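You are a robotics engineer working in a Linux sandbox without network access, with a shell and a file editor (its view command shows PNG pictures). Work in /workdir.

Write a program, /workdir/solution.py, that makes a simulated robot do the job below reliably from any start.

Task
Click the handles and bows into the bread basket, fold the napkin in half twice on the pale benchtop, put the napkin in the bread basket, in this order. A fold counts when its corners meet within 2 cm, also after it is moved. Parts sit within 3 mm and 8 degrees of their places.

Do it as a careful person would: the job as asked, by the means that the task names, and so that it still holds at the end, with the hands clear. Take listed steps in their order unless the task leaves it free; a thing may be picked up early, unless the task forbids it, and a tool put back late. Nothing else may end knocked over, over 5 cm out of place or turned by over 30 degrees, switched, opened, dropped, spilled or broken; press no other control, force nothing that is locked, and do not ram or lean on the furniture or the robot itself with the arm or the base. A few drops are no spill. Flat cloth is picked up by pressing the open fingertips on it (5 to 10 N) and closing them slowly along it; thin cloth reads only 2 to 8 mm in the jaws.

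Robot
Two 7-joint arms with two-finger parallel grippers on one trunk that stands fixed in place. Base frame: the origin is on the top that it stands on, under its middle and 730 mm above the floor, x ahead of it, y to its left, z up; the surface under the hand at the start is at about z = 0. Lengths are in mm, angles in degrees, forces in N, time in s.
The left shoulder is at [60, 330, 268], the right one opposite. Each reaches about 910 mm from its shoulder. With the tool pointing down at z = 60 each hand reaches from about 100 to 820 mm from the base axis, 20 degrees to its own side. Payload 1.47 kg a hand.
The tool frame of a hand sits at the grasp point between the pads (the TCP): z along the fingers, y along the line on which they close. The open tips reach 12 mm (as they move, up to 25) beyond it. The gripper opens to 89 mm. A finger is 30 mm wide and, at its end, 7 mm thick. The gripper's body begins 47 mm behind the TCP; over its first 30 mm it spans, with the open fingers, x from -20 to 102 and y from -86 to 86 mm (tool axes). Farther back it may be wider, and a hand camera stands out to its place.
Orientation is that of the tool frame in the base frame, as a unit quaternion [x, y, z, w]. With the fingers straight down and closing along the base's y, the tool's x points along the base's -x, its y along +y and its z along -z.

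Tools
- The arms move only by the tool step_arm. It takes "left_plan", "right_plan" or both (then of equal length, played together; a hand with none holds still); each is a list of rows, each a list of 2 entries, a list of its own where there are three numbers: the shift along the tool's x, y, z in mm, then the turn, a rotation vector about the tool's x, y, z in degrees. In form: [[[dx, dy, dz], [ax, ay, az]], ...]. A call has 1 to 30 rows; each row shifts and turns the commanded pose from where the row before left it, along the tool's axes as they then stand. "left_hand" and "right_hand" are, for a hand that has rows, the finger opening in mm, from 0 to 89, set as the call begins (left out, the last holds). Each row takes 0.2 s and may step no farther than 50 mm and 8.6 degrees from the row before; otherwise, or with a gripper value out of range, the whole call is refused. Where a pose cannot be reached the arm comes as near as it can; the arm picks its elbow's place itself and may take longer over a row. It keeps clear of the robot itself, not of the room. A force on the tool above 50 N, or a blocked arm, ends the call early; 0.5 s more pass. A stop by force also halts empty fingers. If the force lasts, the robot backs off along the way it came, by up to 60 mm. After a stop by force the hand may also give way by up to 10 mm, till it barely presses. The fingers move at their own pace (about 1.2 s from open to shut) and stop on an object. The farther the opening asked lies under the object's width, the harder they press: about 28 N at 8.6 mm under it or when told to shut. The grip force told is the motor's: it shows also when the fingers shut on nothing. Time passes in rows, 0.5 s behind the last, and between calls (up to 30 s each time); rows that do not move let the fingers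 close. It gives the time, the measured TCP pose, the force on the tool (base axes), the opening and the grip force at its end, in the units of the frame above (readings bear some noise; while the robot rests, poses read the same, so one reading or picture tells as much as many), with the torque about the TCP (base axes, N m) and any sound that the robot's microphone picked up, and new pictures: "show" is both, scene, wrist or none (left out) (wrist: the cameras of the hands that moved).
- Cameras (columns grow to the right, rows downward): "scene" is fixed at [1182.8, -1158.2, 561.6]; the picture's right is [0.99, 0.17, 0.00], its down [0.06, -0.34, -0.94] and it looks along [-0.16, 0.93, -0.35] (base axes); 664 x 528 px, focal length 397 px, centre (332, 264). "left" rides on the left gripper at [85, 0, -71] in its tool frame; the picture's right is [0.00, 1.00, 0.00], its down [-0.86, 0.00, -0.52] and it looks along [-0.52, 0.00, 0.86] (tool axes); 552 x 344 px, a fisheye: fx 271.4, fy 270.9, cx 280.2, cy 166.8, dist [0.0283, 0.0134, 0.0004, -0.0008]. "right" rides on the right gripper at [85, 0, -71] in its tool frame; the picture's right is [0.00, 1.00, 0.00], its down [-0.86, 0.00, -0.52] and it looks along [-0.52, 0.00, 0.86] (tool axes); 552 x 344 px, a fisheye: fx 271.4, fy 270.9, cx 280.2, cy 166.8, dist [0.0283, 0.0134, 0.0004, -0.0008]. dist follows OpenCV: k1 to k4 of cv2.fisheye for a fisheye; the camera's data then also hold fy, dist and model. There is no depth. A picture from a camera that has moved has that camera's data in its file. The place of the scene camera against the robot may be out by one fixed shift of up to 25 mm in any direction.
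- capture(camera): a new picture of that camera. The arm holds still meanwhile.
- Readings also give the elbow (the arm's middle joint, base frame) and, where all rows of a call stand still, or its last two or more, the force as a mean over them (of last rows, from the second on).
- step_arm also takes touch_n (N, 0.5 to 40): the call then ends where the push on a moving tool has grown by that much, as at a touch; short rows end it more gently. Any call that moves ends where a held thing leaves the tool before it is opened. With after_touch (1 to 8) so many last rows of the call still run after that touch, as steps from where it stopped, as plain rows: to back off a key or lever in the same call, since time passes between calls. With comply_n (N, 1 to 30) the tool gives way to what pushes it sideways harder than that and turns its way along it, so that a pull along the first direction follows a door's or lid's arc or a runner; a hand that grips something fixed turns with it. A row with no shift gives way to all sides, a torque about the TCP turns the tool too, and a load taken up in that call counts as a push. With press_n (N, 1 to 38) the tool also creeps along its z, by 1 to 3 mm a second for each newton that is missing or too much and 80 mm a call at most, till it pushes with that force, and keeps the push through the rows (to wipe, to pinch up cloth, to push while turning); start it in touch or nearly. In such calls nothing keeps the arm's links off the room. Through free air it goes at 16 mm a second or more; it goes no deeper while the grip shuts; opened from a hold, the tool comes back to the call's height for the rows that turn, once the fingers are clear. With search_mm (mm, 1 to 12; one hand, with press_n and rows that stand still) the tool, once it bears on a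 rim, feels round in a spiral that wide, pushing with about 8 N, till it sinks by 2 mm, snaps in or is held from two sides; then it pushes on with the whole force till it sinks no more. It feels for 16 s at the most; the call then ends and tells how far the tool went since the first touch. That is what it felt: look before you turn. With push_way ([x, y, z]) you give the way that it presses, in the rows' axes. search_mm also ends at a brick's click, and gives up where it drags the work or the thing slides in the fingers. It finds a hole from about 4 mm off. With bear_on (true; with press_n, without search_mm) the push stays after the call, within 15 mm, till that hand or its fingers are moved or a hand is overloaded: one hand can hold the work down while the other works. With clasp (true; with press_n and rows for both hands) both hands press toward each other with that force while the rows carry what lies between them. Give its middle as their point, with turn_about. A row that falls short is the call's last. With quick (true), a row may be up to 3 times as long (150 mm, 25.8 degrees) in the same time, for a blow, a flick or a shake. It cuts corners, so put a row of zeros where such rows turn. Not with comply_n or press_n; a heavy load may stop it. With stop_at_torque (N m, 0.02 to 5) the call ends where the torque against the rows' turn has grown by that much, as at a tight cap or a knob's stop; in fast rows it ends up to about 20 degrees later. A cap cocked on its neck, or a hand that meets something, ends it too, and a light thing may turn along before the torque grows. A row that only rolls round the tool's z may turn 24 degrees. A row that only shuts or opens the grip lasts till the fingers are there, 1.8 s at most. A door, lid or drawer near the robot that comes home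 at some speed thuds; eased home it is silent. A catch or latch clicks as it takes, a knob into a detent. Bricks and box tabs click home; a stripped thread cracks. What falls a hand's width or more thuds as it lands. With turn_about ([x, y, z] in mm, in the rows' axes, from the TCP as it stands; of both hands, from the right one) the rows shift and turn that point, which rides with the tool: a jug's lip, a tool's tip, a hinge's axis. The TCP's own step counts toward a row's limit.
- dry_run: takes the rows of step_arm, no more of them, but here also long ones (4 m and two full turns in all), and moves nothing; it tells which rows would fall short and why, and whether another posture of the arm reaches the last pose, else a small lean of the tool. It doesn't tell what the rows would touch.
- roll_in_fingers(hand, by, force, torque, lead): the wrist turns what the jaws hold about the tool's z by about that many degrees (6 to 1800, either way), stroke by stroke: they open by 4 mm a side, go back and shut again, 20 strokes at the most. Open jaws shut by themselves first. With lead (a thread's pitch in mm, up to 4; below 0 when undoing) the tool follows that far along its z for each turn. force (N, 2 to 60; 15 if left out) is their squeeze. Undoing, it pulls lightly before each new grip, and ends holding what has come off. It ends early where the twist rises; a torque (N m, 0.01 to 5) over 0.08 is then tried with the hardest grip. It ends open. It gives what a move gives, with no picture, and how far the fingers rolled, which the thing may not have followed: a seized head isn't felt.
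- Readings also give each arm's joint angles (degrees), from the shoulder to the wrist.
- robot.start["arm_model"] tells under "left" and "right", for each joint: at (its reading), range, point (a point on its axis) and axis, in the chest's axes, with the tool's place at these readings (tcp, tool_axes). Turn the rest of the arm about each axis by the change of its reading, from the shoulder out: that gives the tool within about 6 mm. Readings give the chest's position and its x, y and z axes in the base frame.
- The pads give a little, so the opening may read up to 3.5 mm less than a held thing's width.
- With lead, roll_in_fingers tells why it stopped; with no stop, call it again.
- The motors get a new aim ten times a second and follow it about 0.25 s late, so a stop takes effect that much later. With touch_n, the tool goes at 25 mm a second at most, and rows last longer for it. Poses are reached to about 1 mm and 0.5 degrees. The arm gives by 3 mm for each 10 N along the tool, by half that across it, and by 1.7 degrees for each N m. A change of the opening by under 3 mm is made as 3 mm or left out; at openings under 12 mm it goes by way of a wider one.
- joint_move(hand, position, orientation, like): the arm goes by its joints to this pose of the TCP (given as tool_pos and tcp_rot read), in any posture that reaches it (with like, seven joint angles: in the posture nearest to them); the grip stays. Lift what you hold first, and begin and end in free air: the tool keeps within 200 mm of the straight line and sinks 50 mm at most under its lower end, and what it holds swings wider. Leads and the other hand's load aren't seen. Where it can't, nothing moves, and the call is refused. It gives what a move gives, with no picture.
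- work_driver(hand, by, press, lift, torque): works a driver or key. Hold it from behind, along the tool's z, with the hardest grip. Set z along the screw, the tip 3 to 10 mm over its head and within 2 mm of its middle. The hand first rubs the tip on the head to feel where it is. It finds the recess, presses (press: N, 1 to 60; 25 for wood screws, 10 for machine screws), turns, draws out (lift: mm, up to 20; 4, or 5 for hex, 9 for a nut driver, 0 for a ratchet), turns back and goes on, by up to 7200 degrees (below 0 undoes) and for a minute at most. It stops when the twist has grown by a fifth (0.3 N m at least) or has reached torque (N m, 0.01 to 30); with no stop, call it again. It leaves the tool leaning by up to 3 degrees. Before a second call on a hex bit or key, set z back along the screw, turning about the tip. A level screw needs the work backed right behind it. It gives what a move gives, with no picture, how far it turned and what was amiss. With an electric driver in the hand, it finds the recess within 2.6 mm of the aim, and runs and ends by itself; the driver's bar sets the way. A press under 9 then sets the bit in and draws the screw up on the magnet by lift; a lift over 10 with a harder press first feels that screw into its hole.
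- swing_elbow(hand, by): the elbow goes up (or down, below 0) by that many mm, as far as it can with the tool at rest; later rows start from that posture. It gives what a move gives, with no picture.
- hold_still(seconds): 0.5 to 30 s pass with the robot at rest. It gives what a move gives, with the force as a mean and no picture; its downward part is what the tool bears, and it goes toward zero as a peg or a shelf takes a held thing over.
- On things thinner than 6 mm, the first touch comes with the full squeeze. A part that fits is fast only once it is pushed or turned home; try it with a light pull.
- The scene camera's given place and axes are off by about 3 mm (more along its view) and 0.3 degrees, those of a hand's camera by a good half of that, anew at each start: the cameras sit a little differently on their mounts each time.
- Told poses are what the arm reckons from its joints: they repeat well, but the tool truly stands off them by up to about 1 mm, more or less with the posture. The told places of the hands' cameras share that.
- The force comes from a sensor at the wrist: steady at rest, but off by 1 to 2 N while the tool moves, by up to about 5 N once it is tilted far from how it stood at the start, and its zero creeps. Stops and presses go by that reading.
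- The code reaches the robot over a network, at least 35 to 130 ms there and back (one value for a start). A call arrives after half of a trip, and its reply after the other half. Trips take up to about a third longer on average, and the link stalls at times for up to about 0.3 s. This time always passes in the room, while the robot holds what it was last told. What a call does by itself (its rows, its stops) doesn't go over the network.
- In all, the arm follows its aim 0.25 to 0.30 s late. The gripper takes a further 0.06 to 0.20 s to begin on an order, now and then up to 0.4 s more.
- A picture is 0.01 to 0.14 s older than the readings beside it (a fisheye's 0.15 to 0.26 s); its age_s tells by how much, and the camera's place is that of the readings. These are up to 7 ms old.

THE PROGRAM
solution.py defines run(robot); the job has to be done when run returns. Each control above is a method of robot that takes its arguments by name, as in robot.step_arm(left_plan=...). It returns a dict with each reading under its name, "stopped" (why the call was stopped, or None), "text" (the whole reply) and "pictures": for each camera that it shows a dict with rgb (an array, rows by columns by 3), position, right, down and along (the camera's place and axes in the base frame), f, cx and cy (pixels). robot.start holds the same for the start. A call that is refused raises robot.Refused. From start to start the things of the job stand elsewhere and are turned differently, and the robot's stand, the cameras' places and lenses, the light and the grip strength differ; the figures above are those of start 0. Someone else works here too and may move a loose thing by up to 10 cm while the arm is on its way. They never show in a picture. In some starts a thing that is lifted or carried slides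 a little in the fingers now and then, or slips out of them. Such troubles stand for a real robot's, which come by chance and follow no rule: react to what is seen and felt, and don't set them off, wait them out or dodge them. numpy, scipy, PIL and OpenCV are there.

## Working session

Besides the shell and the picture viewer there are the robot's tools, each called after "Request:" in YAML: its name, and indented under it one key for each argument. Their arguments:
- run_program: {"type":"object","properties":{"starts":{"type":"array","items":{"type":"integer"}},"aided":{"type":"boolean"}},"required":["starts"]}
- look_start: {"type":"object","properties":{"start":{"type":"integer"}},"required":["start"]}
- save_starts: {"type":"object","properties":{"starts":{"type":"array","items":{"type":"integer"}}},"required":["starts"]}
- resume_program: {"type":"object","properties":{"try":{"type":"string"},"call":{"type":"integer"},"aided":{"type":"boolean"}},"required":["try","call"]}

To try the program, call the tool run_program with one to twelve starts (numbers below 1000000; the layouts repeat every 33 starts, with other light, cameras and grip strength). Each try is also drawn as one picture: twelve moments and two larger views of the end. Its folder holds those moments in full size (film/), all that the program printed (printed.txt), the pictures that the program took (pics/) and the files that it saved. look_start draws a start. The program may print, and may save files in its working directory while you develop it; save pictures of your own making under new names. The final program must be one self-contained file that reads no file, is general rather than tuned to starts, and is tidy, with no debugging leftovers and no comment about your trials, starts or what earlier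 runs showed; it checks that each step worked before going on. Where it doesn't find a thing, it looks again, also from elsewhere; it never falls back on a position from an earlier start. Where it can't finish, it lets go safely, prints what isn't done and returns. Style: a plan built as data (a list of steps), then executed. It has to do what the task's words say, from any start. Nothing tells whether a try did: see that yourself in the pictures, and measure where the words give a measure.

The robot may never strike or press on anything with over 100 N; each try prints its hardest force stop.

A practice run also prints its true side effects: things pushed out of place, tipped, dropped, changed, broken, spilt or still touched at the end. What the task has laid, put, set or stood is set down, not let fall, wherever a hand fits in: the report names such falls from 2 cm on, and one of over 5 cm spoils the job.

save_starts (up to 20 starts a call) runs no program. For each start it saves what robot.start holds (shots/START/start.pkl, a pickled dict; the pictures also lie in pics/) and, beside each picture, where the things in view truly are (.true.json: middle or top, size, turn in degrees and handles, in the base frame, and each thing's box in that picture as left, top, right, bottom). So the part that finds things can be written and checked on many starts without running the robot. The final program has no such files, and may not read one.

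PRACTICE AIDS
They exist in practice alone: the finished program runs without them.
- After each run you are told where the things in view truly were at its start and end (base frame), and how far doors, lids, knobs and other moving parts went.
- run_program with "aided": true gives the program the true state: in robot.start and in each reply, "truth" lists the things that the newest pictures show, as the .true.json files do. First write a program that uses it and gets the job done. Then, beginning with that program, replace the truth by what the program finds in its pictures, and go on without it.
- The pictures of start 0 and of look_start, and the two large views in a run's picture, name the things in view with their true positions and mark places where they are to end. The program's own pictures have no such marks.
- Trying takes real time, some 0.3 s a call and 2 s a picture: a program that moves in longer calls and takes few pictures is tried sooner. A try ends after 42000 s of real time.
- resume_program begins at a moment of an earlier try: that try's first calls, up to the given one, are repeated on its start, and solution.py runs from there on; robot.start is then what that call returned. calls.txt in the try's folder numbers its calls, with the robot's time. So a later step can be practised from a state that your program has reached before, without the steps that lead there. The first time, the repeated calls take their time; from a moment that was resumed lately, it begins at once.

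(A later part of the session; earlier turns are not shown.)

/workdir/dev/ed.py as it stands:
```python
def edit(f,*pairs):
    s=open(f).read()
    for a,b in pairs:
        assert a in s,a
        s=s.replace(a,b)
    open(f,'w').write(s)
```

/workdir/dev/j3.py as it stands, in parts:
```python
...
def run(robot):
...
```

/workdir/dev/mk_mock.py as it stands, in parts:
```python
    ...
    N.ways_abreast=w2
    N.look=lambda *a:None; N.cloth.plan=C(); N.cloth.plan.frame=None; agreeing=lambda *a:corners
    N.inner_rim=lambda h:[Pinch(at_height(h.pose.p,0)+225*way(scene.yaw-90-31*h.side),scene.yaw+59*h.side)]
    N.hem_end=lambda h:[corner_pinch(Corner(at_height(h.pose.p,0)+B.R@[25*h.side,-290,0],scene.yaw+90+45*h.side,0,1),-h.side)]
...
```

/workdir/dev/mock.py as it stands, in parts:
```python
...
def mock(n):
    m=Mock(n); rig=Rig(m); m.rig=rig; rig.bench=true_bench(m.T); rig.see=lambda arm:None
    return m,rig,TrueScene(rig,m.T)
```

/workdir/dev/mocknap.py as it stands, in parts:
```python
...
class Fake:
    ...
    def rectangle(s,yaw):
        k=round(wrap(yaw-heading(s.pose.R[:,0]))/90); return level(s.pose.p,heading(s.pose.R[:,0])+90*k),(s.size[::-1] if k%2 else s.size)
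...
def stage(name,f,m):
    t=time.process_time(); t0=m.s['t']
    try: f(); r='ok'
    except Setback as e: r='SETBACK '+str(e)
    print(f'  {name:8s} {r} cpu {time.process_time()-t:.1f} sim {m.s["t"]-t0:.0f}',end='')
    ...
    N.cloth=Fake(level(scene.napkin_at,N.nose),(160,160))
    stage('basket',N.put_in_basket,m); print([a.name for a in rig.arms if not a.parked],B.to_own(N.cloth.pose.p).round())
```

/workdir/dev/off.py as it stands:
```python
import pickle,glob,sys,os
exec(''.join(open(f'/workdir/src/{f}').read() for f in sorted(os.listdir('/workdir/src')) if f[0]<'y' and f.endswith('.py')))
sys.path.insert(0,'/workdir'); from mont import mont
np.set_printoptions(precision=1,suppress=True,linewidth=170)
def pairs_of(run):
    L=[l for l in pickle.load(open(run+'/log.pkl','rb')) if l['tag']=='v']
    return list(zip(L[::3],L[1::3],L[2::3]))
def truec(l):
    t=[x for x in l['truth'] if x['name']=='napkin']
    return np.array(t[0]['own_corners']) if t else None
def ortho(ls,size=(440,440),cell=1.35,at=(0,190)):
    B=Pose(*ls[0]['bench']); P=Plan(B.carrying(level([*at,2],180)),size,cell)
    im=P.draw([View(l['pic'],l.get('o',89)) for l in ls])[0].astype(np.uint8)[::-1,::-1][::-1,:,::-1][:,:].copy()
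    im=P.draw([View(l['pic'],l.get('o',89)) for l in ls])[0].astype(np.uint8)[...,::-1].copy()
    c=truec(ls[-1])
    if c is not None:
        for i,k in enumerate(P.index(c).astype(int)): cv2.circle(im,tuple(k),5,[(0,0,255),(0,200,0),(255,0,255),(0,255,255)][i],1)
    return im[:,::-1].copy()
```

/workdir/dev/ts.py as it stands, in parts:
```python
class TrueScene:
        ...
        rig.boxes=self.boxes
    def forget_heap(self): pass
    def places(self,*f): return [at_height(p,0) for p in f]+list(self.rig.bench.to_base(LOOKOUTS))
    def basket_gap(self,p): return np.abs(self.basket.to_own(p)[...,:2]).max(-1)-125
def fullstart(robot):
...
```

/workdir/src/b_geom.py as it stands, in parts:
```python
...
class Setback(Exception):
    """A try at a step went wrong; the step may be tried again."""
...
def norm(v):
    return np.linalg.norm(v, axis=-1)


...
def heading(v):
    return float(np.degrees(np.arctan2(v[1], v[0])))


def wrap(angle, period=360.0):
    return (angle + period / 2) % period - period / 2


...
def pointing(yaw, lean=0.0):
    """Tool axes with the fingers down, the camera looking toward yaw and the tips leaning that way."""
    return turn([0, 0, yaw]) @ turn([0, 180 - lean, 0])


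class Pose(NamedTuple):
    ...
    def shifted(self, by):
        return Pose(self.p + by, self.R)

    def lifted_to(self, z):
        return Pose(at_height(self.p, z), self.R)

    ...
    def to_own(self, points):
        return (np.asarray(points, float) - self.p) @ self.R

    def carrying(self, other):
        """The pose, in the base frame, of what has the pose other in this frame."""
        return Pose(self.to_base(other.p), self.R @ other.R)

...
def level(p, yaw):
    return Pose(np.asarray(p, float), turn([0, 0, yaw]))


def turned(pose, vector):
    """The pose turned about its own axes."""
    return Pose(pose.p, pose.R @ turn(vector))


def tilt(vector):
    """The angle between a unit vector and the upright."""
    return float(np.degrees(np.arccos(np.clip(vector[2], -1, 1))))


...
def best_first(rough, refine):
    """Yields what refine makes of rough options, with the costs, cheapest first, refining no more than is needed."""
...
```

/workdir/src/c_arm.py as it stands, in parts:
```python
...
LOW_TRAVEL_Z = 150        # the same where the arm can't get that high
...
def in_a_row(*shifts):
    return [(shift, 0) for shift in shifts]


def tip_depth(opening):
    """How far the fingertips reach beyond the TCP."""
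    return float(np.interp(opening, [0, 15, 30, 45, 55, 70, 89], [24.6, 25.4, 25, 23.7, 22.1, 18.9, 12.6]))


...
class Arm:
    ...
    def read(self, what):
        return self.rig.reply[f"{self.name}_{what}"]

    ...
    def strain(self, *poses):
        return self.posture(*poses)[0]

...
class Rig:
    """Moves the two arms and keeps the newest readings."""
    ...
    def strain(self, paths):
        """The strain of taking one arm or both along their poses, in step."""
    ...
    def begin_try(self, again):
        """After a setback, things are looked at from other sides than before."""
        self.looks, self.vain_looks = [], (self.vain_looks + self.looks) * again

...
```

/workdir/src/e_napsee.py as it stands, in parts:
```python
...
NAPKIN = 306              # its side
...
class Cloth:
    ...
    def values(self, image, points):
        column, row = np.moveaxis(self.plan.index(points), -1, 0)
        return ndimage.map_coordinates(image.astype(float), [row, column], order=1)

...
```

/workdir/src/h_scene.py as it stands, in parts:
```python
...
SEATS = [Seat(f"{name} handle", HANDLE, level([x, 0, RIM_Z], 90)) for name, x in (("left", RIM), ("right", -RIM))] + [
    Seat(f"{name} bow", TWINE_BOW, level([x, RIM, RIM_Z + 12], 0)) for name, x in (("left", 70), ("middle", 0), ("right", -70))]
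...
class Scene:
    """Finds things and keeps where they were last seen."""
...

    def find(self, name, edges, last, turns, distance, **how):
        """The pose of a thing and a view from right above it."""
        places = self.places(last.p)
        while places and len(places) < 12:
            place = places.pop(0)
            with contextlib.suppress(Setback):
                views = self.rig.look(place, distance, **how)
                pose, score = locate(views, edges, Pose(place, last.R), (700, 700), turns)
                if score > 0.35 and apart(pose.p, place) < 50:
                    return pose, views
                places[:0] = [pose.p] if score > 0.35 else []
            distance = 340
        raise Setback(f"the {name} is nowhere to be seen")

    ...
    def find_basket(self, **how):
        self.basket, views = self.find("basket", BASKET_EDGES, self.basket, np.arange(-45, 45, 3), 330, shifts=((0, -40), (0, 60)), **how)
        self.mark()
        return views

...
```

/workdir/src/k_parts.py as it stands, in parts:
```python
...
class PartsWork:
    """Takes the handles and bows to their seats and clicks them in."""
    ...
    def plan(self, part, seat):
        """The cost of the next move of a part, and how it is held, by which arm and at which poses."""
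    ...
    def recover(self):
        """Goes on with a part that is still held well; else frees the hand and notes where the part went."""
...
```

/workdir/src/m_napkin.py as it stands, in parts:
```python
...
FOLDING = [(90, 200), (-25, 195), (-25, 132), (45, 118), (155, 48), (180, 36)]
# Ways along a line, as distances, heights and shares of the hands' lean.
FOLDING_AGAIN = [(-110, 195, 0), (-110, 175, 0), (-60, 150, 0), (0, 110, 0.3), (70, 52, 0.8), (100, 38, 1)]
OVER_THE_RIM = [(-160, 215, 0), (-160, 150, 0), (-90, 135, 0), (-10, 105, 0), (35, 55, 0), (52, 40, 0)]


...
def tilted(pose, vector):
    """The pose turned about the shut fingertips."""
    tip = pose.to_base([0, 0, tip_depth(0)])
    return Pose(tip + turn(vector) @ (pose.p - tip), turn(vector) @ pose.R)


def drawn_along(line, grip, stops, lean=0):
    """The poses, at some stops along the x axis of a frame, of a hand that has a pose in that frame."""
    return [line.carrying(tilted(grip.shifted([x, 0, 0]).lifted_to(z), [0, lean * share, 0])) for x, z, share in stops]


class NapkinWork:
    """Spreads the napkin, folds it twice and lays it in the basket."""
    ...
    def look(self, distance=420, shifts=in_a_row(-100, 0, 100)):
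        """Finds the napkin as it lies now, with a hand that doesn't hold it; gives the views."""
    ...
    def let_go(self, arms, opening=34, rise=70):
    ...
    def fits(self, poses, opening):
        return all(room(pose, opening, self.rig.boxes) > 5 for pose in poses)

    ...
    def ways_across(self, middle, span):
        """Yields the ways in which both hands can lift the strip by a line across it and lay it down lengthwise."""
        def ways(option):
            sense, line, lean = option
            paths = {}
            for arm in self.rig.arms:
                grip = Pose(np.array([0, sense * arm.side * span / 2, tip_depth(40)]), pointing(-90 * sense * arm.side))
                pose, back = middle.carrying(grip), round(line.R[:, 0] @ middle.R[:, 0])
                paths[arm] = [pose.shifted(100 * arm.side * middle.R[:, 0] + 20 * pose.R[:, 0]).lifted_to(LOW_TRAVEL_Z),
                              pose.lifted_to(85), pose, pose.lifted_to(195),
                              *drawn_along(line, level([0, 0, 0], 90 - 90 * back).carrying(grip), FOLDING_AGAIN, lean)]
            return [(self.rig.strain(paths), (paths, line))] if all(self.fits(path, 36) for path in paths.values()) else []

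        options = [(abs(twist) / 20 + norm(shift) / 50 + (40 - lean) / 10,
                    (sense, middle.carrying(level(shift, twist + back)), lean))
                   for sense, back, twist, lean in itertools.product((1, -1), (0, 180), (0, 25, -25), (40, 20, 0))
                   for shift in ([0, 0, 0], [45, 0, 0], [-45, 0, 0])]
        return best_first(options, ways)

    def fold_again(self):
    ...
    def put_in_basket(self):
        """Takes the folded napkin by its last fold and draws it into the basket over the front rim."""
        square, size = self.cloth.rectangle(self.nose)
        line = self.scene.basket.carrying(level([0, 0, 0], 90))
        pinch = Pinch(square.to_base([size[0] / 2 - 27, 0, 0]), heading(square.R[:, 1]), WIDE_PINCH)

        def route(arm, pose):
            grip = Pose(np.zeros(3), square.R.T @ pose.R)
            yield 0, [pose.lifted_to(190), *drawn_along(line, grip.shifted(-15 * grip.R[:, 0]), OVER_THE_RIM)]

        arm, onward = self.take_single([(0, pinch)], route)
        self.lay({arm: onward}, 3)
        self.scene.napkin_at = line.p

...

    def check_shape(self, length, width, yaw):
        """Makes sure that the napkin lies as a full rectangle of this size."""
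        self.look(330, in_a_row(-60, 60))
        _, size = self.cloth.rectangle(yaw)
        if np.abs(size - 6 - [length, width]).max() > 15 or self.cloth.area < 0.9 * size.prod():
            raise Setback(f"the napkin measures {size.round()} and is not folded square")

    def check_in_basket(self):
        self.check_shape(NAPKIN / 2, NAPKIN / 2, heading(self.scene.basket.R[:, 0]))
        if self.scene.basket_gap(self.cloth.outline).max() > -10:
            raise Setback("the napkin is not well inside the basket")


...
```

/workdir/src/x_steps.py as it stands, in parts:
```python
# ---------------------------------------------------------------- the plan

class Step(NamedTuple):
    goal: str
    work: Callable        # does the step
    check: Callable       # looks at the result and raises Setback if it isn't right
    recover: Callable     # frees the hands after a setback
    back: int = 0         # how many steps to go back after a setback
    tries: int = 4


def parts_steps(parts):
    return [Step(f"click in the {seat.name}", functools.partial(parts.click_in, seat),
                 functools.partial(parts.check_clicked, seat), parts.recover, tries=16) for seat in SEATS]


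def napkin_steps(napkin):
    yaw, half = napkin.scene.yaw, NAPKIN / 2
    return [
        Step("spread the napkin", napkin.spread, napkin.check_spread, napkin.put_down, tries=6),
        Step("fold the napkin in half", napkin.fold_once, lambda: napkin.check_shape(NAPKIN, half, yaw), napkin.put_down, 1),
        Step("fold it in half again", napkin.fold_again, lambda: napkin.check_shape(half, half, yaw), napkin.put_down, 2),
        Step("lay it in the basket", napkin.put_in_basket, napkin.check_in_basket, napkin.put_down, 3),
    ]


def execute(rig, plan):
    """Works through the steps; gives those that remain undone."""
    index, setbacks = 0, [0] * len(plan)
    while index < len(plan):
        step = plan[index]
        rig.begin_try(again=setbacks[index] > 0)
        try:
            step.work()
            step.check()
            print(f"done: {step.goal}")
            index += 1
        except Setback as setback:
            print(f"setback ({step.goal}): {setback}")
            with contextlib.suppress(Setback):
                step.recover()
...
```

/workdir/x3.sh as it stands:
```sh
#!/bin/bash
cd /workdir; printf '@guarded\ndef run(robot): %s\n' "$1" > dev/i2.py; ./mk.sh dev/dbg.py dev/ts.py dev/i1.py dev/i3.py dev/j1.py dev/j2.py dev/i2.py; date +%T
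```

Request:
resume_program:
  try: "057_start17"
  call: 115
  aided: true

```text
start 17: the program ran to its end; ended at 324 s after 70 calls; force stops 0; side effects: none; picture: runs/115_start17/film.png
truly, at the start (base frame, mm): rope handle middle [399.0, -200.0, 44.0], turned 99.0 degrees; rope handle middle [392.0, -151.0, 44.0], turned 99.0 degrees; twine bow middle [305.0, 10.0, 19.0], turned 176.0 degrees; twine bow middle [409.0, -37.0, 25.0], turned 99.0 degrees; twine bow middle [418.0, 35.0, 19.0], turned 180.0 degrees; napkin middle [253.0, 190.0, 14.0], its own corners [[396.0, 155.0, 1.0], [322.0, 159.0, 1.0], [102.0, 259.0, 1.0], [259.0, 126.0, 1.0]], 31% lying open; pale benchtop top [120.0, 230.0, 0.0], turned 90.0 degrees; bread basket top [305.0, 540.0, 5.0], turned 90.0 degrees; bread basket middle [305.0, 540.0, 23.0], turned 90.0 degrees; handle board middle [382.0, -92.0, 11.0], turned 99.0 degrees
truly, at the end (base frame, mm): rope handle middle [399.0, -200.0, 44.0], turned 99.0 degrees; rope handle middle [392.0, -151.0, 44.0], turned 99.0 degrees; twine bow middle [305.0, 10.0, 19.0], turned 176.0 degrees; twine bow middle [409.0, -37.0, 25.0], turned 99.0 degrees; twine bow middle [418.0, 35.0, 19.0], turned 180.0 degrees; napkin middle [285.0, 526.0, 10.0], its own corners [[362.0, 605.0, 11.0], [358.0, 592.0, 8.0], [351.0, 597.0, 8.0], [360.0, 600.0, 9.0]], 24% lying open; pale benchtop top [120.0, 230.0, 0.0], turned 90.0 degrees; bread basket top [305.0, 540.0, 5.0], turned 90.0 degrees; bread basket middle [305.0, 540.0, 23.0], turned 90.0 degrees
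STEP fold the napkin in half 207.9
  NAP t222 n6 [[-153,39,5],[163,50,2],[163,51,1],[-148,44,3]] d[316,316,7,1,311,311] area 0.54 rect [316,160]
STEP fold it in half again 222.1
   pinch 40 [('l', 'c1:154', '[9,50]', 12.9), ('r', 'c2:206', '[9,188]', 14.1)]
   pinch 44 [('l', 'c1:154', '[9,50]', 3.3), ('r', 'c2:206', '[9,188]', 2.7)]
   let go [('l', 3.3, 0), ('r', 2.7, 0)]
  NAP t282 n8 [[-69,37,7],[-53,46,2],[-51,45,3],[-66,41,6]] d[19,20,5,2,14,16] area 0.29 rect [164,164]
STEP lay it in the basket 282.2
   pinch 58 [('l', 'c2:140', '[68,119]', 4.5)]
   let go [('l', 4.5, 0)]
  NAP t324 n10 [[375,158,11],[362,162,8],[367,169,8],[370,160,9]] d[14,14,6,9,8,10] area 0.27 rect [167,164]
```

```bash
cd /workdir && cat > /tmp/w1.py <<'EOF'
import sys,time
exec(open('/workdir/dev/mock.py').read())
for n in (0,4,14,17,18,20):
    m,rig,scene=mock(n); B=rig.bench; N=NapkinWork(scene); print('layout',n)
    mid=B.carrying(level([0,115,0],0)); seen={}
    for c,(p,l) in N.ways_across(mid,137):
        lean=round(tilt(-p[N.left][-1].R[:,2])); key=lean
        if seen.get(key,0)<2: print('  ',lean,round(c,1),B.to_own(l.p)[:2].round(),round(wrap(heading(l.R[:,0])-scene.yaw)),B.to_own(p[N.left][2].p)[:2].round(),[round(a.strain(*p[a]),1) for a in rig.arms])
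        seen[key]=seen.get(key,0)+1
EOF
python3 /tmp/w1.py; cat dev/j2.py
```

```text
layout 0
   20 7.7 [ 45. 115.] -155 [-0. 46.] [np.float64(0.7), np.float64(2.8)]
   0 8.0 [ -0. 115.] 0 [-0. 46.] [np.float64(0.8), np.float64(3.2)]
   0 8.6 [ -0. 115.] -155 [-0. 46.] [np.float64(0.5), np.float64(2.8)]
   20 17.3 [ -0. 115.] 25 [-0. 46.] [np.float64(6.8), np.float64(7.2)]
layout 4
   0 6.5 [ -0. 115.] -180 [ -0. 184.] [np.float64(1.0), np.float64(0.1)]
   0 7.2 [ 45. 115.] -180 [ -0. 184.] [np.float64(1.2), np.float64(0.0)]
   40 7.3 [ 45. 115.] 155 [ -0. 184.] [np.float64(2.5), np.float64(1.6)]
   20 8.3 [-45. 115.] -25 [ -0. 184.] [np.float64(3.2), np.float64(0.2)]
   20 8.8 [ -0. 115.] 155 [ -0. 184.] [np.float64(2.2), np.float64(1.6)]
layout 14
   0 8.6 [ 45. 115.] -180 [ -0. 184.] [np.float64(0.8), np.float64(1.2)]
   0 9.2 [ -0. 115.] -180 [ -0. 184.] [np.float64(1.9), np.float64(1.3)]
   20 21.7 [ 45. 115.] 155 [ -0. 184.] [np.float64(12.3), np.float64(3.3)]
layout 17
   0 7.9 [-45. 115.] 0 [-0. 46.] [np.float64(0.6), np.float64(0.7)]
   0 8.5 [ -0. 115.] 0 [-0. 46.] [np.float64(0.6), np.float64(1.9)]
   20 9.1 [ -0. 115.] -155 [-0. 46.] [np.float64(0.6), np.float64(3.8)]
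   20 10.4 [-45. 115.] 25 [-0. 46.] [np.float64(2.0), np.float64(2.1)]
layout 18
   0 6.9 [ -0. 115.] -180 [ -0. 184.] [np.float64(0.8), np.float64(0.5)]
   0 7.6 [ 45. 115.] -180 [ -0. 184.] [np.float64(0.9), np.float64(0.4)]
   20 8.9 [ -0. 115.] 155 [ -0. 184.] [np.float64(1.8), np.float64(2.1)]
   20 9.0 [-45. 115.] -25 [ -0. 184.] [np.float64(3.4), np.float64(0.5)]
   40 22.8 [ 45. 115.] 155 [ -0. 184.] [np.float64(16.2), np.float64(1.9)]
layout 20
   0 6.4 [ -0. 115.] -180 [ -0. 184.] [np.float64(1.2), np.float64(0.3)]
   0 6.6 [ -0. 115.] 0 [ -0. 184.] [np.float64(1.5), np.float64(0.1)]
   20 9.1 [-45. 115.] -25 [ -0. 184.] [np.float64(4.3), np.float64(0.4)]
   40 9.3 [ 45. 115.] 155 [ -0. 184.] [np.float64(2.7), np.float64(2.7)]
   20 9.4 [-45. 115.] 0 [-0. 46.] [np.float64(1.5), np.float64(3.2)]
   40 10.7 [ 45. 115.] 155 [-0. 46.] [np.float64(0.8), np.float64(4.8)]
def nose_plan(N,f,width=153,inset=8):
    rig=N.rig; ways=[]
    for sense in (1,-1):
        g=heading(f.R[:,1])+(0 if sense>0 else 180)
        P={a:Pose(f.to_base([0,width/2+sense*a.side*(width/2-inset),24]),pointing(g+90+90*a.side)) for a in rig.arms}
        out={a:P[a].shifted(20*a.side*way(g)+100*a.side*f.R[:,0]).lifted_to(150) for a in P}
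        ways.append((rig.strain({a:[out[a],P[a].lifted_to(100),P[a],P[a].lifted_to(130)] for a in P}),P,out,rig.arms[sense>0]))
    return cheapest(ways)[0][1:]
def press_shut(rig,P,arms,w,to,F):
    rig.play({a:[STILL] for a in arms},opening=w)
    rig.glide_all({a:[P[a].lifted_to(tip_depth(w)+6)] for a in arms},stride=10)
    rig.play({a:[STILL]*5 for a in arms},press_n=F); rig.play({a:[STILL]*2 for a in arms},opening=to,press_n=F)
def up(rig,P,arms,z): rig.glide_all({a:[P[a].lifted_to(z)] for a in arms},stride=12)
def v_both(rig,P,A,B,w1=40,o1=14,w2=44,F=7):
    press_shut(rig,P,[A,B],w1,o1,F); up(rig,P,[A,B],36); press_shut(rig,P,[A,B],w2,0,F)
def v_lead(rig,P,A,B,w1=40,o1=14,w2=44,F=7,z=44):
    press_shut(rig,P,[A,B],w1,o1,F); rig.wait(B,1,opening=0,press_n=F); rig.glide_all({A:[P[A].lifted_to(36)],B:[P[B].lifted_to(z)]},stride=8); press_shut(rig,P,[A],w2,0,F)
def v_tent(rig,P,A,B,wb=40,z=60,w2=56,F=7):
    press_shut(rig,P,[B],wb,0,F); up(rig,P,[B],z); press_shut(rig,P,[A],w2,0,F)
def stretch(N,f,F=4):
    rig=N.rig; c=strip_truth(rig,rig.arms[0]); q=f.to_own(c); o=np.argsort(q[:,0]); ends={1:q[o[2:]].mean(0),-1:q[o[:2]].mean(0)}
    mid=(ends[1][0]+ends[-1][0])/2
    at=lambda a,x,y,z: Pose(f.to_base([x,y,z]),a.pose.R)
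    x0={a:a.side*max(a.side*(ends[a.side][0]-mid)-22,80)+mid for a in rig.arms}
    rig.glide_all({a:[at(a,x0[a],f.to_own(a.pose.p)[1],90),at(a,x0[a],ends[a.side][1]+77,70),at(a,x0[a],ends[a.side][1]+77,33)] for a in rig.arms},opening=0,stride=30)
    rig.play({a:[STILL]*5 for a in rig.arms},press_n=F)
    rig.glide_all({a:[at(a,a.side*(165-a.side*(ends[a.side][0]-x0[a])),77,a.pose.p[2])] for a in rig.arms},stride=12,press_n=F)
    rig.glide_all({a:[a.pose.lifted_to(90)] for a in rig.arms})
def trial_loop(N,specs,lift=115):
    rig=N.rig; L,R=rig.arms; globals().update(QUIET=True)
    c=strip_truth(rig,L); f0,o=strip_frame(rig,c,N.scene.yaw); P,out,A=nose_plan(N,f0); B=rig.other(A)
    rig.travel(A,out[A],P[A]); rig.swing_to(B,out[B],P[B]); R0={a:f0.R.T@P[a].R for a in P}; Y={a:f0.to_own(P[a].p)[1] for a in P}
    for fn,kw,du in specs:
        c=strip_truth(rig,A); f,o=strip_frame(rig,c,N.scene.yaw)
        bottom=[min(p,key=lambda i:c[i,2]) for p in (o[:2],o[2:])]
        if not hasattr(N,'order'): N.order=np.array([[i for i in o[:2] if i!=bottom[0]][0],bottom[0],[i for i in o[2:] if i!=bottom[1]][0],bottom[1]])
        o=N.order
        def rel(k):
            q=f.to_own(k); return str(np.r_[q[o[0],0]-q[o[1],0],q[o[1],1]-q[o[0],1],q[o[3],:2]-q[o[2],:2],q[o[2],0]-q[o[0],0],q[o[2],0]+q[o[0],0]].round().astype(int).tolist()).replace(' ','')
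        P={a:Pose(f.to_base([du,Y[a],24]),f.R@R0[a]) for a in P}
        rig.glide_all({a:[Pose(at_height(P[a].p+a.side*70*f.R[:,0],90),P[a].R),P[a].lifted_to(70),P[a].lifted_to(42)] for a in P},opening=40)
        fn(rig,P,A,B,**kw); up(rig,P,[A,B],40); reads=A.opening,B.opening; c1=strip_truth(rig,A)
        up(rig,P,[A,B],lift); c2=strip_truth(rig,A); keep(rig,'tent',o=A.opening,c=(c,c1,c2),order=o,fn=fn.__name__,kw=kw,du=du,reads=reads,P=tuple(P[A]),f=tuple(f),after=(A.opening,B.opening))
        print(f'T {"".join(map(str,o))} {fn.__name__[2:]} {list(kw.values())} du{du:.0f} {rel(c)} {reads} {rel(c1)} L{rel(c2)} t{rig.reply["t"]:.0f}'.replace(', ',','))
        up(rig,P,[A,B],50); N.let_go([A,B],rise=40); stretch(N,f0)
def trials2(robot,specs,bench=(520,230,90)):
    rig,scene=rescene(robot,bench=bench); trial_loop(NapkinWork(scene),specs)
```

View /workdir/runs/115_start17/film.png

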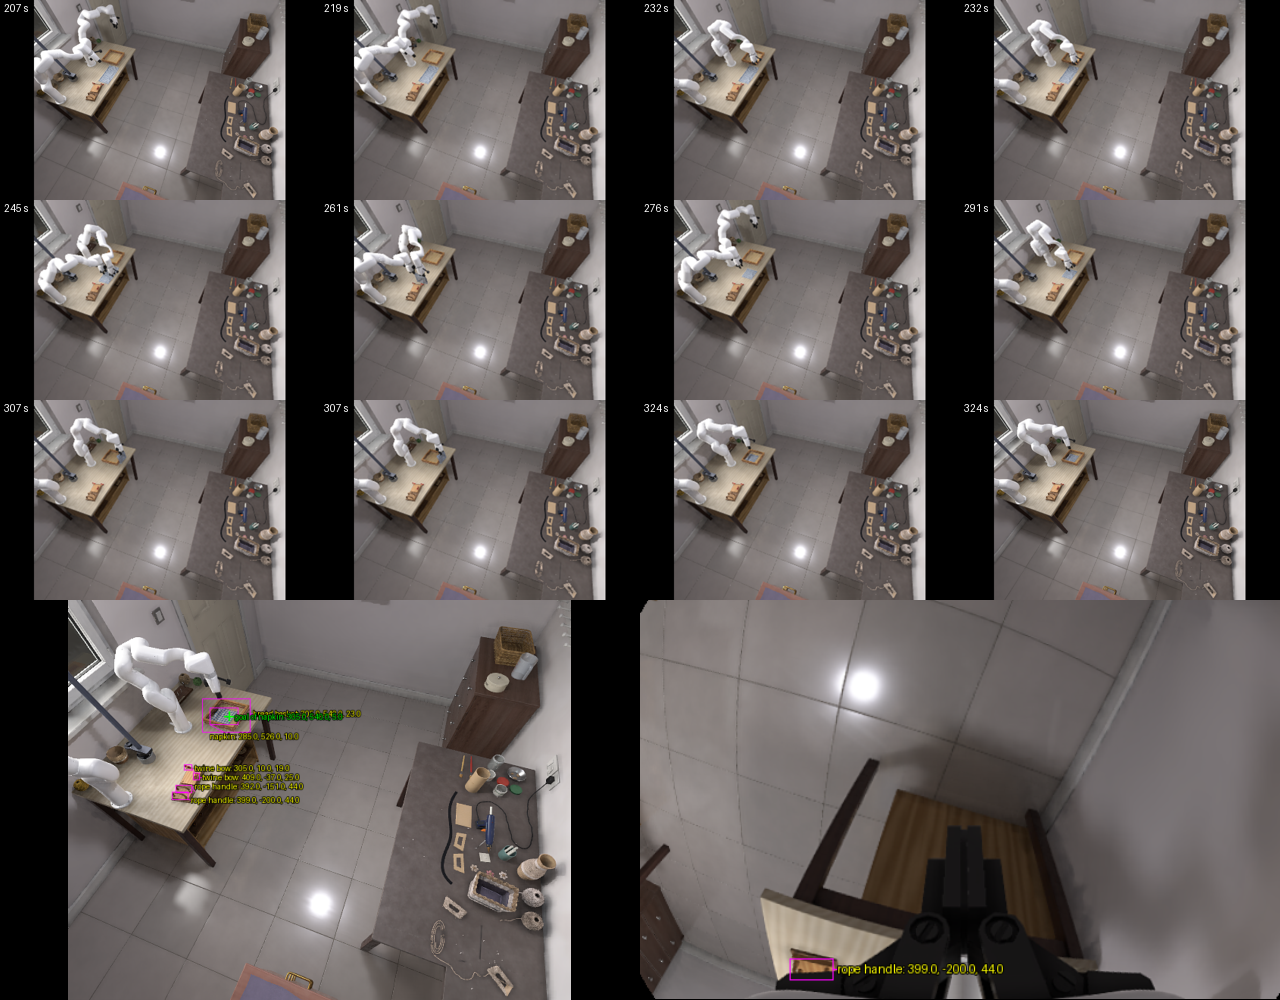

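```bash
cd /workdir && for r in 108 109 110 111 112 113 114; do echo == $r; cat runs/${r}_start17/printed.txt | cut -c1-220 | head -20; done
```

```text
== 108
size [174.  160.5] hem -1.0
  pinched  [[97,61,2],[78,64,3],[65,40,4],[87,60,4]] max 38 3.3 [-22. 175.  32.]
  lifted   [[68,140,79],[41,146,86],[34,147,62],[57,139,82]] max 39 3.3 [-23. 174. 239.]
  edge     [[34,-111,3],[25,-86,10],[21,-80,-14],[25,-103,7]] max 38 3.3 [ -1. -25. 165.]
  free     [[12,54,8],[6,74,2],[-18,58,4],[5,59,5]] max 31 0.0 [-15. 213. 276.]
== 109
T r o0312 z[5,3,2,1] [(40,14),(44,0)] du4 dv0 [5,5,0,1,314] | 13.5 [5,4,6,2,297] | 3.3 [5,5,9,3,260] |L [5,4,9,3,230]
T r o0312 z[3,2,5,1] [(40,14),(44,0)] du0 dv0 [5,5,8,3,284] | 14.1 [5,4,8,3,269] | 9.9 [5,5,7,4,241]
T r o0312 z[4,3,5,1] [(40,14),(44,0)] du2 dv0 [5,5,6,3,301] | 13.2 [5,4,6,3,281] | 3.3 [5,5,7,3,252] |L [6,4,6,3,220]
T r o0312 z[5,3,5,1] [(40,14),(44,0)] du-2 dv0 [5,4,5,1,265] | 10.8 [5,4,5,1,244] | 8.7 [4,4,6,1,226]
T r o0312 z[7,4,5,1] [(40,14),(44,0)] du0 dv0 [2,5,5,1,269] | 14.1 [1,3,5,1,259] | 3.3 [-5,7,6,-1,225] |L [-11,12,6,0,194]
[[-101.0, 2.0, 1.0], [142.0, 64.0, 2.0], [143.0, 61.0, 1.0], [-115.0, 13.0, 2.0]] 339.7
== 110
EXC Setback('the left arm finds no way to [516. 239. 150.]') [('run', 2320), ('fold_two', 2304), ('swing_to', 429)]
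== 111
ok True
stage    [[-146,-4,5],[144,0,2],[143,1,1],[-142,1,3]] max 290 13.5 14.4
stage    [[-128,-10,4],[130,4,2],[130,5,1],[-124,-5,2]] max 258 3.9 2.4
lifted   [[-8,-7,37],[8,3,39],[4,3,40],[-5,-1,39]] max 19 3.9 2.4
taut     [[-9,-7,37],[7,4,39],[3,3,40],[-6,0,38]] max 20 3.9 2.4
[-3.6 -0.1 -0.5] [ 3.  -0.1  0.2]
laid     [[-33,-8,8],[-24,1,2],[-22,-1,4],[-31,-5,5]] max 14 3.9 2.7
   !! step_arm 257.2 stopped in row 1 (left hand): the arm was blocked (arm near the other arm); the commanded pose is now the measured one
free     [[-35,-9,7],[-24,0,2],[-23,-1,4],[-32,-5,5]] max 14 33.9 33.6
== 112
ok True
stage    [[-149,3,6],[144,2,2],[144,3,1],[-146,7,3]] max 293 13.2 13.5
stage    [[-133,7,7],[128,5,2],[128,6,1],[-131,12,3]] max 261 2.7 3.6
lifted   [[-14,5,40],[0,2,43],[3,12,29],[-9,28,28]] max 32 2.7 3.6
== 113
ok True
stage    [[-130,-5,6],[134,-4,2],[135,-2,1],[-127,0,3]] max 265 5.1 2.7
lifted   [[-12,-4,38],[1,-8,41],[8,15,16],[-7,0,39]] max 35 5.1 2.7
== 114
T 0312 lead [] du-2 [-5,5,0,1,316,-3] (3.3,3.3) [-1,5,3,0,256,-7] L[-2,4,5,2,150,-3] t244
T 0312 tent [] du0 [-5,4,0,3,311,-3] (9.6,2.1) [-2,3,3,2,246,10] L[0,7,6,6,139,17] t278
T 0312 both [] du0 [-4,7,2,7,308,-3] (2.1,2.7) [1,8,5,2,251,-5] L[0,8,5,2,134,-3] t318
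T 0312 lead [] du1 [0,8,1,4,305,-1] (2.7,2.7) [2,8,1,2,248,-4] L[1,8,2,3,134,-13] t359
```

```bash
cd /workdir && cat dev/p4.py; grep -n "def \|^class " src/k_parts.py; sed -n '/def recover/,/^    def [a-z_]*(/p' src/k_parts.py; sed -n '/def check_clicked/,$p' src/k_parts.py | head -60; cat dev/ed.py
```

```text
@logged
def run(robot):
    rig=Rig(robot); sc=Scene(rig); TAG[0]='survey'; sc.survey(); W=PartsWork(sc)
    left=execute(rig,parts_steps(W)); report(sc)
10:def lying(kind, p, yaw, roll):
16:def both_ways(pose):
21:def sinkage(grip, pose):
27:def awkwardness(grip, pose, boxes):
35:def put_pose(grip, held, target, boxes):
43:def grip_poses(grip, part):
61:class PartsWork:
64:    def __init__(self, scene):
76:    def strain(self, arm, pose, back=UP):
82:    def ways(self, grip, part, seat):
98:    def plan(self, part, seat):
100:        def with_arms(poses):
109:    def put_pose(self, target):
114:    def seat_pose(self, seat):
117:    def free_spots(self, *arms):
131:    def stages(self, seat):
136:        def with_rests(place):
147:    def approach(self, arm, pose, back, beyond=0, **options):
160:    def take(self, parts, seat):
181:    def holds(self):
184:    def check_held(self):
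189:    def measure(self):
201:    def release(self):
211:    def lay(self, stages=()):
226:    def insert(self, seat):
240:    def feel_in(self, pose, seat):
244:        def dab(spot):
276:    def press(self, arm, *pushes):
284:    def straighten(self, bow):
296:    def line_up(self, seat):
311:    def press_home(self, seat):
337:    def fetch_handle(self, seat):
359:    def fetch_bow(self, seat):
368:    def set_in(self, seat):
391:    def click_in(self, seat):
398:    def check_clicked(self, seat):
402:    def let_go(self):
411:    def recover(self):
    def recover(self):
        """Goes on with a part that is still held well; else frees the hand and notes where the part went."""
        if self.holds():
            self.rig.rise(self.arm)
        else:
            self.let_go()


    def check_clicked(self, seat):
        if not self.rig.snapped:
            raise Setback(f"the {seat.name} has not clicked")

    def let_go(self):
        """Sets down whatever is between the fingers, and takes the hands up."""
        if self.arm is not None and (self.arm.opening > 2 or self.kind is HANDLE):      # a handle may hang on a finger
            self.lay()
        self.arm = None
        for arm in self.rig.arms:
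            arm.hang = 0
            self.rig.rise(arm)

    def recover(self):
        """Goes on with a part that is still held well; else frees the hand and notes where the part went."""
        if self.holds():
            self.rig.rise(self.arm)
        else:
            self.let_go()


def edit(f,*pairs):
    s=open(f).read()
    for a,b in pairs:
        assert a in s,a
        s=s.replace(a,b)
    open(f,'w').write(s)
```

```bash
cd /workdir && sed -n 58,75p src/k_parts.py; sed -n 365,402p src/k_parts.py; cat dev/plog.py | head -50
```

```text
                yield more + 2 / share - 2 + (aside / 13) ** 4, pose


class PartsWork:
    """Takes the handles and bows to their seats and clicks them in."""

    def __init__(self, scene):
        self.scene, self.rig = scene, scene.rig
        self.arm = self.kind = self.grip = None      # the hand that holds a part, and how
        self.held = None                             # the part's pose in its tool frame
        self.firm = False                            # whether that grip is meant for the seat
        self.laid = []                               # where a part was last let go
        self.failed = []                             # the arms and poses with which a move went wrong or was in vain
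        self.misses = 0                              # of handles in the rack
        self.slants = []                             # of the present part against the fingers, each time that it was laid down again

    # ---- planning

        bow = self.take(near, seat)
        scene.bows = [other for other in scene.bows if other is not bow]

    def set_in(self, seat):
        """A part is set down and taken anew till it is held in a grip in which it can go into its seat."""
        for _ in range(4):
            if not self.holds():
                (self.fetch_handle if seat.kind is HANDLE else self.fetch_bow)(seat)
                self.scene.mark()
                self.measure()
            if self.seat_pose(seat) is not None:
                break
            self.slants.append(tilt(self.held.R[:, 2]))
            self.lay(self.stages(seat))
        else:
            raise Setback(f"no grip is found for the {seat.name}")
        self.insert(seat)
        self.slants = []
        if self.grip is BY_TOP:
            pose = self.arm.pose.shifted(-4 * UP)
            self.press(self.arm, 25)
            if not self.rig.snapped:      # it may have slid in the fingers instead of sinking in
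                self.feel_in(pose, seat)
        self.release()
        self.scene.filled.append(seat)

    def click_in(self, seat):
        if seat not in self.scene.filled:
            self.set_in(seat)
        if not self.rig.snapped:
            self.press_home(seat)
        self.scene.mark()

    def check_clicked(self, seat):
        if not self.rig.snapped:
            raise Setback(f"the {seat.name} has not clicked")

    def let_go(self):
# ---- dev logging for real-scene runs
import sys
TRUTH={}
def _see(self,arm):
    r=self.robot.capture(camera=arm.name); self.truth=r.get('truth') or []; self.pic=r['pictures'][arm.name]
    for n in {t['name'] for t in self.truth}: TRUTH[n]=[t for t in self.truth if t['name']==n]
    LOG.append(dict(tag=TAG[0],pic=self.pic,truth=self.truth,t=self.reply['t'],bench=tuple(self.bench) if self.bench else None,o=arm.opening,arm=arm.name,tool=tuple(arm.pose),mount=tuple(arm.mount)))
    return View(self.pic,arm.opening,arm.mount)
Rig.see=_see; TAG=['']; OUT={}
def I(v): return str(np.round(v).astype(int).tolist()).replace(' ','')
def F(v): return str(np.round(np.asarray(v,float),1).tolist()).replace(' ','')
def err(name,pose,period=360):
    ts=[t for t in TRUTH.get(name,[]) if 'centre' in t]
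    if not ts: return '?'
    t=min(ts,key=lambda t:apart(t['centre'],pose.p)); return F(pose.to_own(t['centre'])[:2])+'y%.1f'%wrap(t['yaw']-heading(pose.R[:,0]),period)
def berr(b):
    ts=TRUTH.get('twine bow',[])
    if not ts: return '?'
    c=b.to_base([0,0,-9.5]); t=min(ts,key=lambda t:norm(t['centre']-c))
    return 't%.0f(%d) d%s y%.0f'%(tilt(b.R[:,2]),t['tilt'],F(t['centre']-c),wrap(t['yaw']-heading(b.R[:,0]),180))
def logged(fn):
    def run(robot):
        out=sys.stdout; sys.stdout=open('log.txt','w',buffering=1); t0=time.process_time()
        for t in robot.start.get('truth') or []: TRUTH.setdefault(t['name'],[]).append(t)
        try: guarded(fn)(robot)
        finally:
            print('cpu %.0f'%(time.process_time()-t0)); pickle.dump(LOG,open('log.pkl','wb')); pickle.dump(OUT,open('out.pkl','wb')); sys.stdout=out
    return run
```

```bash
cd /workdir && python3 - <<'EOF'
exec(open('dev/ed.py').read())
edit('src/m_napkin.py',
('''# Ways along a line, as distances, heights and shares of the hands' lean.
FOLDING_AGAIN = [(-110, 195, 0), (-110, 175, 0), (-60, 150, 0), (0, 110, 0.3), (70, 52, 0.8), (100, 38, 1)]
OVER_THE_RIM = [(-160, 215, 0), (-160, 150, 0), (-90, 135, 0), (-10, 105, 0), (35, 55, 0), (52, 40, 0)]
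''','''# Ways along a line, as distances and heights.
FOLDING_AGAIN = [(-110, 195), (-110, 175), (-60, 150), (0, 110), (70, 52), (100, 38)]
OVER_THE_RIM = [(-160, 215), (-160, 150), (-90, 135), (-10, 105), (35, 55), (52, 40)]
LANDING_GAIN = 6          # by which the upper half comes to reach past the lower one as they bend on to the bench
'''),
('''def drawn_along(line, grip, stops, lean=0):
    """The poses, at some stops along the x axis of a frame, of a hand that has a pose in that frame."""
    return [line.carrying(tilted(grip.shifted([x, 0, 0]).lifted_to(z), [0, lean * share, 0])) for x, z, share in stops]
''','''def drawn_along(line, grip, stops):
    """The poses, at some stops along the x axis of a frame, of a hand that has a pose in that frame."""
    return [line.carrying(grip.shifted([x, 0, 0]).lifted_to(z)) for x, z in stops]
'''),
('''            sense, line, lean = option
            paths = {}
            for arm in self.rig.arms:
                grip = Pose(np.array([0, sense * arm.side * span / 2, tip_depth(40)]), pointing(-90 * sense * arm.side))
                pose, back = middle.carrying(grip), round(line.R[:, 0] @ middle.R[:, 0])
                paths[arm] = [pose.shifted(100 * arm.side * middle.R[:, 0] + 20 * pose.R[:, 0]).lifted_to(LOW_TRAVEL_Z),
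                              pose.lifted_to(85), pose, pose.lifted_to(195),
                              *drawn_along(line, level([0, 0, 0], 90 - 90 * back).carrying(grip), FOLDING_AGAIN, lean)]
            return [(self.rig.strain(paths), (paths, line))] if all(self.fits(path, 36) for path in paths.values()) else []

        options = [(abs(twist) / 20 + norm(shift) / 50 + (40 - lean) / 10,
                    (sense, middle.carrying(level(shift, twist + back)), lean))
                   for sense, back, twist, lean in itertools.product((1, -1), (0, 180), (0, 25, -25), (40, 20, 0))
                   for shift in ([0, 0, 0], [45, 0, 0], [-45, 0, 0])]
        return best_first(options, ways)
''','''            sense, ahead, twist, shift = option
            paths, line = {}, ahead.carrying(level([shift, 0, 0], twist))
            for arm in self.rig.arms:
                grip = Pose(np.array([-LANDING_GAIN / 2, sense * arm.side * span / 2, tip_depth(40)]), pointing(-90 * sense * arm.side))
                pose = ahead.carrying(grip)
                paths[arm] = [pose.shifted(100 * arm.side * middle.R[:, 0] + 20 * pose.R[:, 0]).lifted_to(LOW_TRAVEL_Z),
                              pose.lifted_to(85), pose, pose.lifted_to(195), *drawn_along(line, grip, FOLDING_AGAIN)]
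            return [(self.rig.strain(paths), (paths, line))] if all(self.fits(path, 36) for path in paths.values()) else []

        options = itertools.product((1, -1), (middle, turned(middle, [0, 0, 180])), (0, 25, -25), (0, 45, -45))
        return best_first([(abs(option[2]) / 20 + abs(option[3]) / 50, option) for option in options], ways)
'''),
('''        square, size = self.cloth.rectangle(self.nose)
        line = self.scene.basket''','''        self.scene.find_basket()
        self.look(330, in_a_row(-60, 60))
        square, size = self.cloth.rectangle(self.nose)
        line = self.scene.basket'''),
('''    def check_in_basket(self):
        self.check_shape(NAPKIN / 2, NAPKIN / 2, heading(self.scene.basket.R[:, 0]))
''','''    def check_strip(self):
        self.check_shape(NAPKIN, NAPKIN / 2)

    def check_square(self):
        self.check_shape(NAPKIN / 2, NAPKIN / 2)

    def check_in_basket(self):
        self.scene.find_basket()
        self.check_square()
'''),
('def check_shape(self, length, width, yaw):','def check_shape(self, length, width):'),
('_, size = self.cloth.rectangle(yaw)\n        if np.abs','_, size = self.cloth.rectangle(self.scene.yaw)\n        if np.abs'),
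)
open('src/x_steps.py','w').write('''# ---------------------------------------------------------------- the plan

class Step(NamedTuple):
    goal: str
    work: Callable        # does the step
    check: Callable       # raises Setback if the result isn't right
    recover: Callable     # frees the hands after a setback
    tries: int
    back: int = 0         # how many steps to go back after a setback


def make_plan(scene, parts, napkin):
    return [
        Step("find the things on the bench", scene.survey, scene.check_found, parts.let_go, tries=3),
        *[Step(f"click in the {seat.name}", functools.partial(parts.click_in, seat),
               functools.partial(parts.check_clicked, seat), parts.recover, tries=16) for seat in SEATS],
        Step("spread the napkin", napkin.spread, napkin.check_spread, napkin.put_down, tries=12),
        Step("fold the napkin in half", napkin.fold_once, napkin.check_strip, napkin.put_down, tries=6, back=1),
        Step("fold it in half again", napkin.fold_again, napkin.check_square, napkin.put_down, tries=5, back=2),
        Step("lay it in the basket", napkin.put_in_basket, napkin.check_in_basket, napkin.put_down, tries=3, back=3),
    ]


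def execute(rig, plan):
    """Works through the steps; gives those that remain undone."""
    index, setbacks = 0, [0] * len(plan)
    while index < len(plan):
        step = plan[index]
        rig.begin_try(again=setbacks[index] > 0)
        try:
            step.work()
            step.check()
            print(f"done: {step.goal}")
            index += 1
        except Setback as setback:
            print(f"setback ({step.goal}): {setback}")
            with contextlib.suppress(Setback):
                step.recover()
            setbacks[index] += 1
            if setbacks[index] >= step.tries:
                break
            index -= step.back
    return plan[index:]


''')
open('src/z_run.py','w').write('''def run(robot):
    scene = Scene(Rig(robot))
    parts, napkin = PartsWork(scene), NapkinWork(scene)
    undone = execute(scene.rig, make_plan(scene, parts, napkin))
    if undone:
        with contextlib.suppress(Setback):
            parts.let_go()
        print("not done: " + "; ".join(step.goal for step in undone))
''')
edit('src/h_scene.py',('''    def find(self, name, edges''','''    def check_found(self):
        if self.basket_gap(self.board.p) < 50:
            raise Setback("the basket and the board are not told apart")

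    def find(self, name, edges'''))
edit('dev/ts.py',("    def forget_heap(self): pass\n","    def forget_heap(self): pass\n    def find_basket(self): pass\n"))
edit('dev/mocknap.py',("    stage('basket'","    N.look=lambda *a:None\n    stage('basket'"))
EOF
python3 dev/mocknap.py 0 4 14 17 18 20
```

```text
layout 0
  fold1    ok cpu 0.2 sim 37
  fold2    ok cpu 0.7 sim 37(np.float64(4.1), array([ -0., 115.]), 0, [array([-3., 46.]), array([ -3., 183.])], [0, 0])
  basket   ok cpu 0.1 sim 28['right'] [ 40. 115.   0.]
layout 4
  fold1    ok cpu 0.3 sim 37
  fold2    ok cpu 0.2 sim 37(np.float64(2.5), array([ -0., 115.]), -180, [array([  3., 184.]), array([ 3., 46.])], [0, 0])
  basket   ok cpu 0.2 sim 31['right'] [-40. 115.   0.]
layout 14
  fold1    ok cpu 0.5 sim 37
  fold2    ok cpu 0.9 sim 37(np.float64(4.5), array([ 45., 115.]), -180, [array([  3., 184.]), array([ 3., 46.])], [0, 0])
  basket   ok cpu 0.2 sim 30['right'] [  5. 115.   0.]
layout 17
  fold1    ok cpu 0.3 sim 37
  fold2    ok cpu 1.0 sim 37(np.float64(3.9), array([-45., 115.]), 0, [array([-3., 46.]), array([ -3., 184.])], [0, 0])
  basket   ok cpu 0.2 sim 29['left'] [ -5. 115.   0.]
layout 18
  fold1    ok cpu 0.3 sim 37
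  fold2    ok cpu 0.5 sim 37(np.float64(2.9), array([ -0., 115.]), -180, [array([  3., 184.]), array([ 3., 46.])], [0, 0])
  basket   ok cpu 0.1 sim 31['right'] [-40. 115.   0.]
layout 20
  fold1    ok cpu 0.2 sim 37
  fold2    ok cpu 0.2 sim 37(np.float64(2.4), array([ -0., 115.]), -180, [array([  3., 184.]), array([ 3., 46.])], [0, 0])
  basket   ok cpu 0.2 sim 31['right'] [-40. 115.   0.]
```

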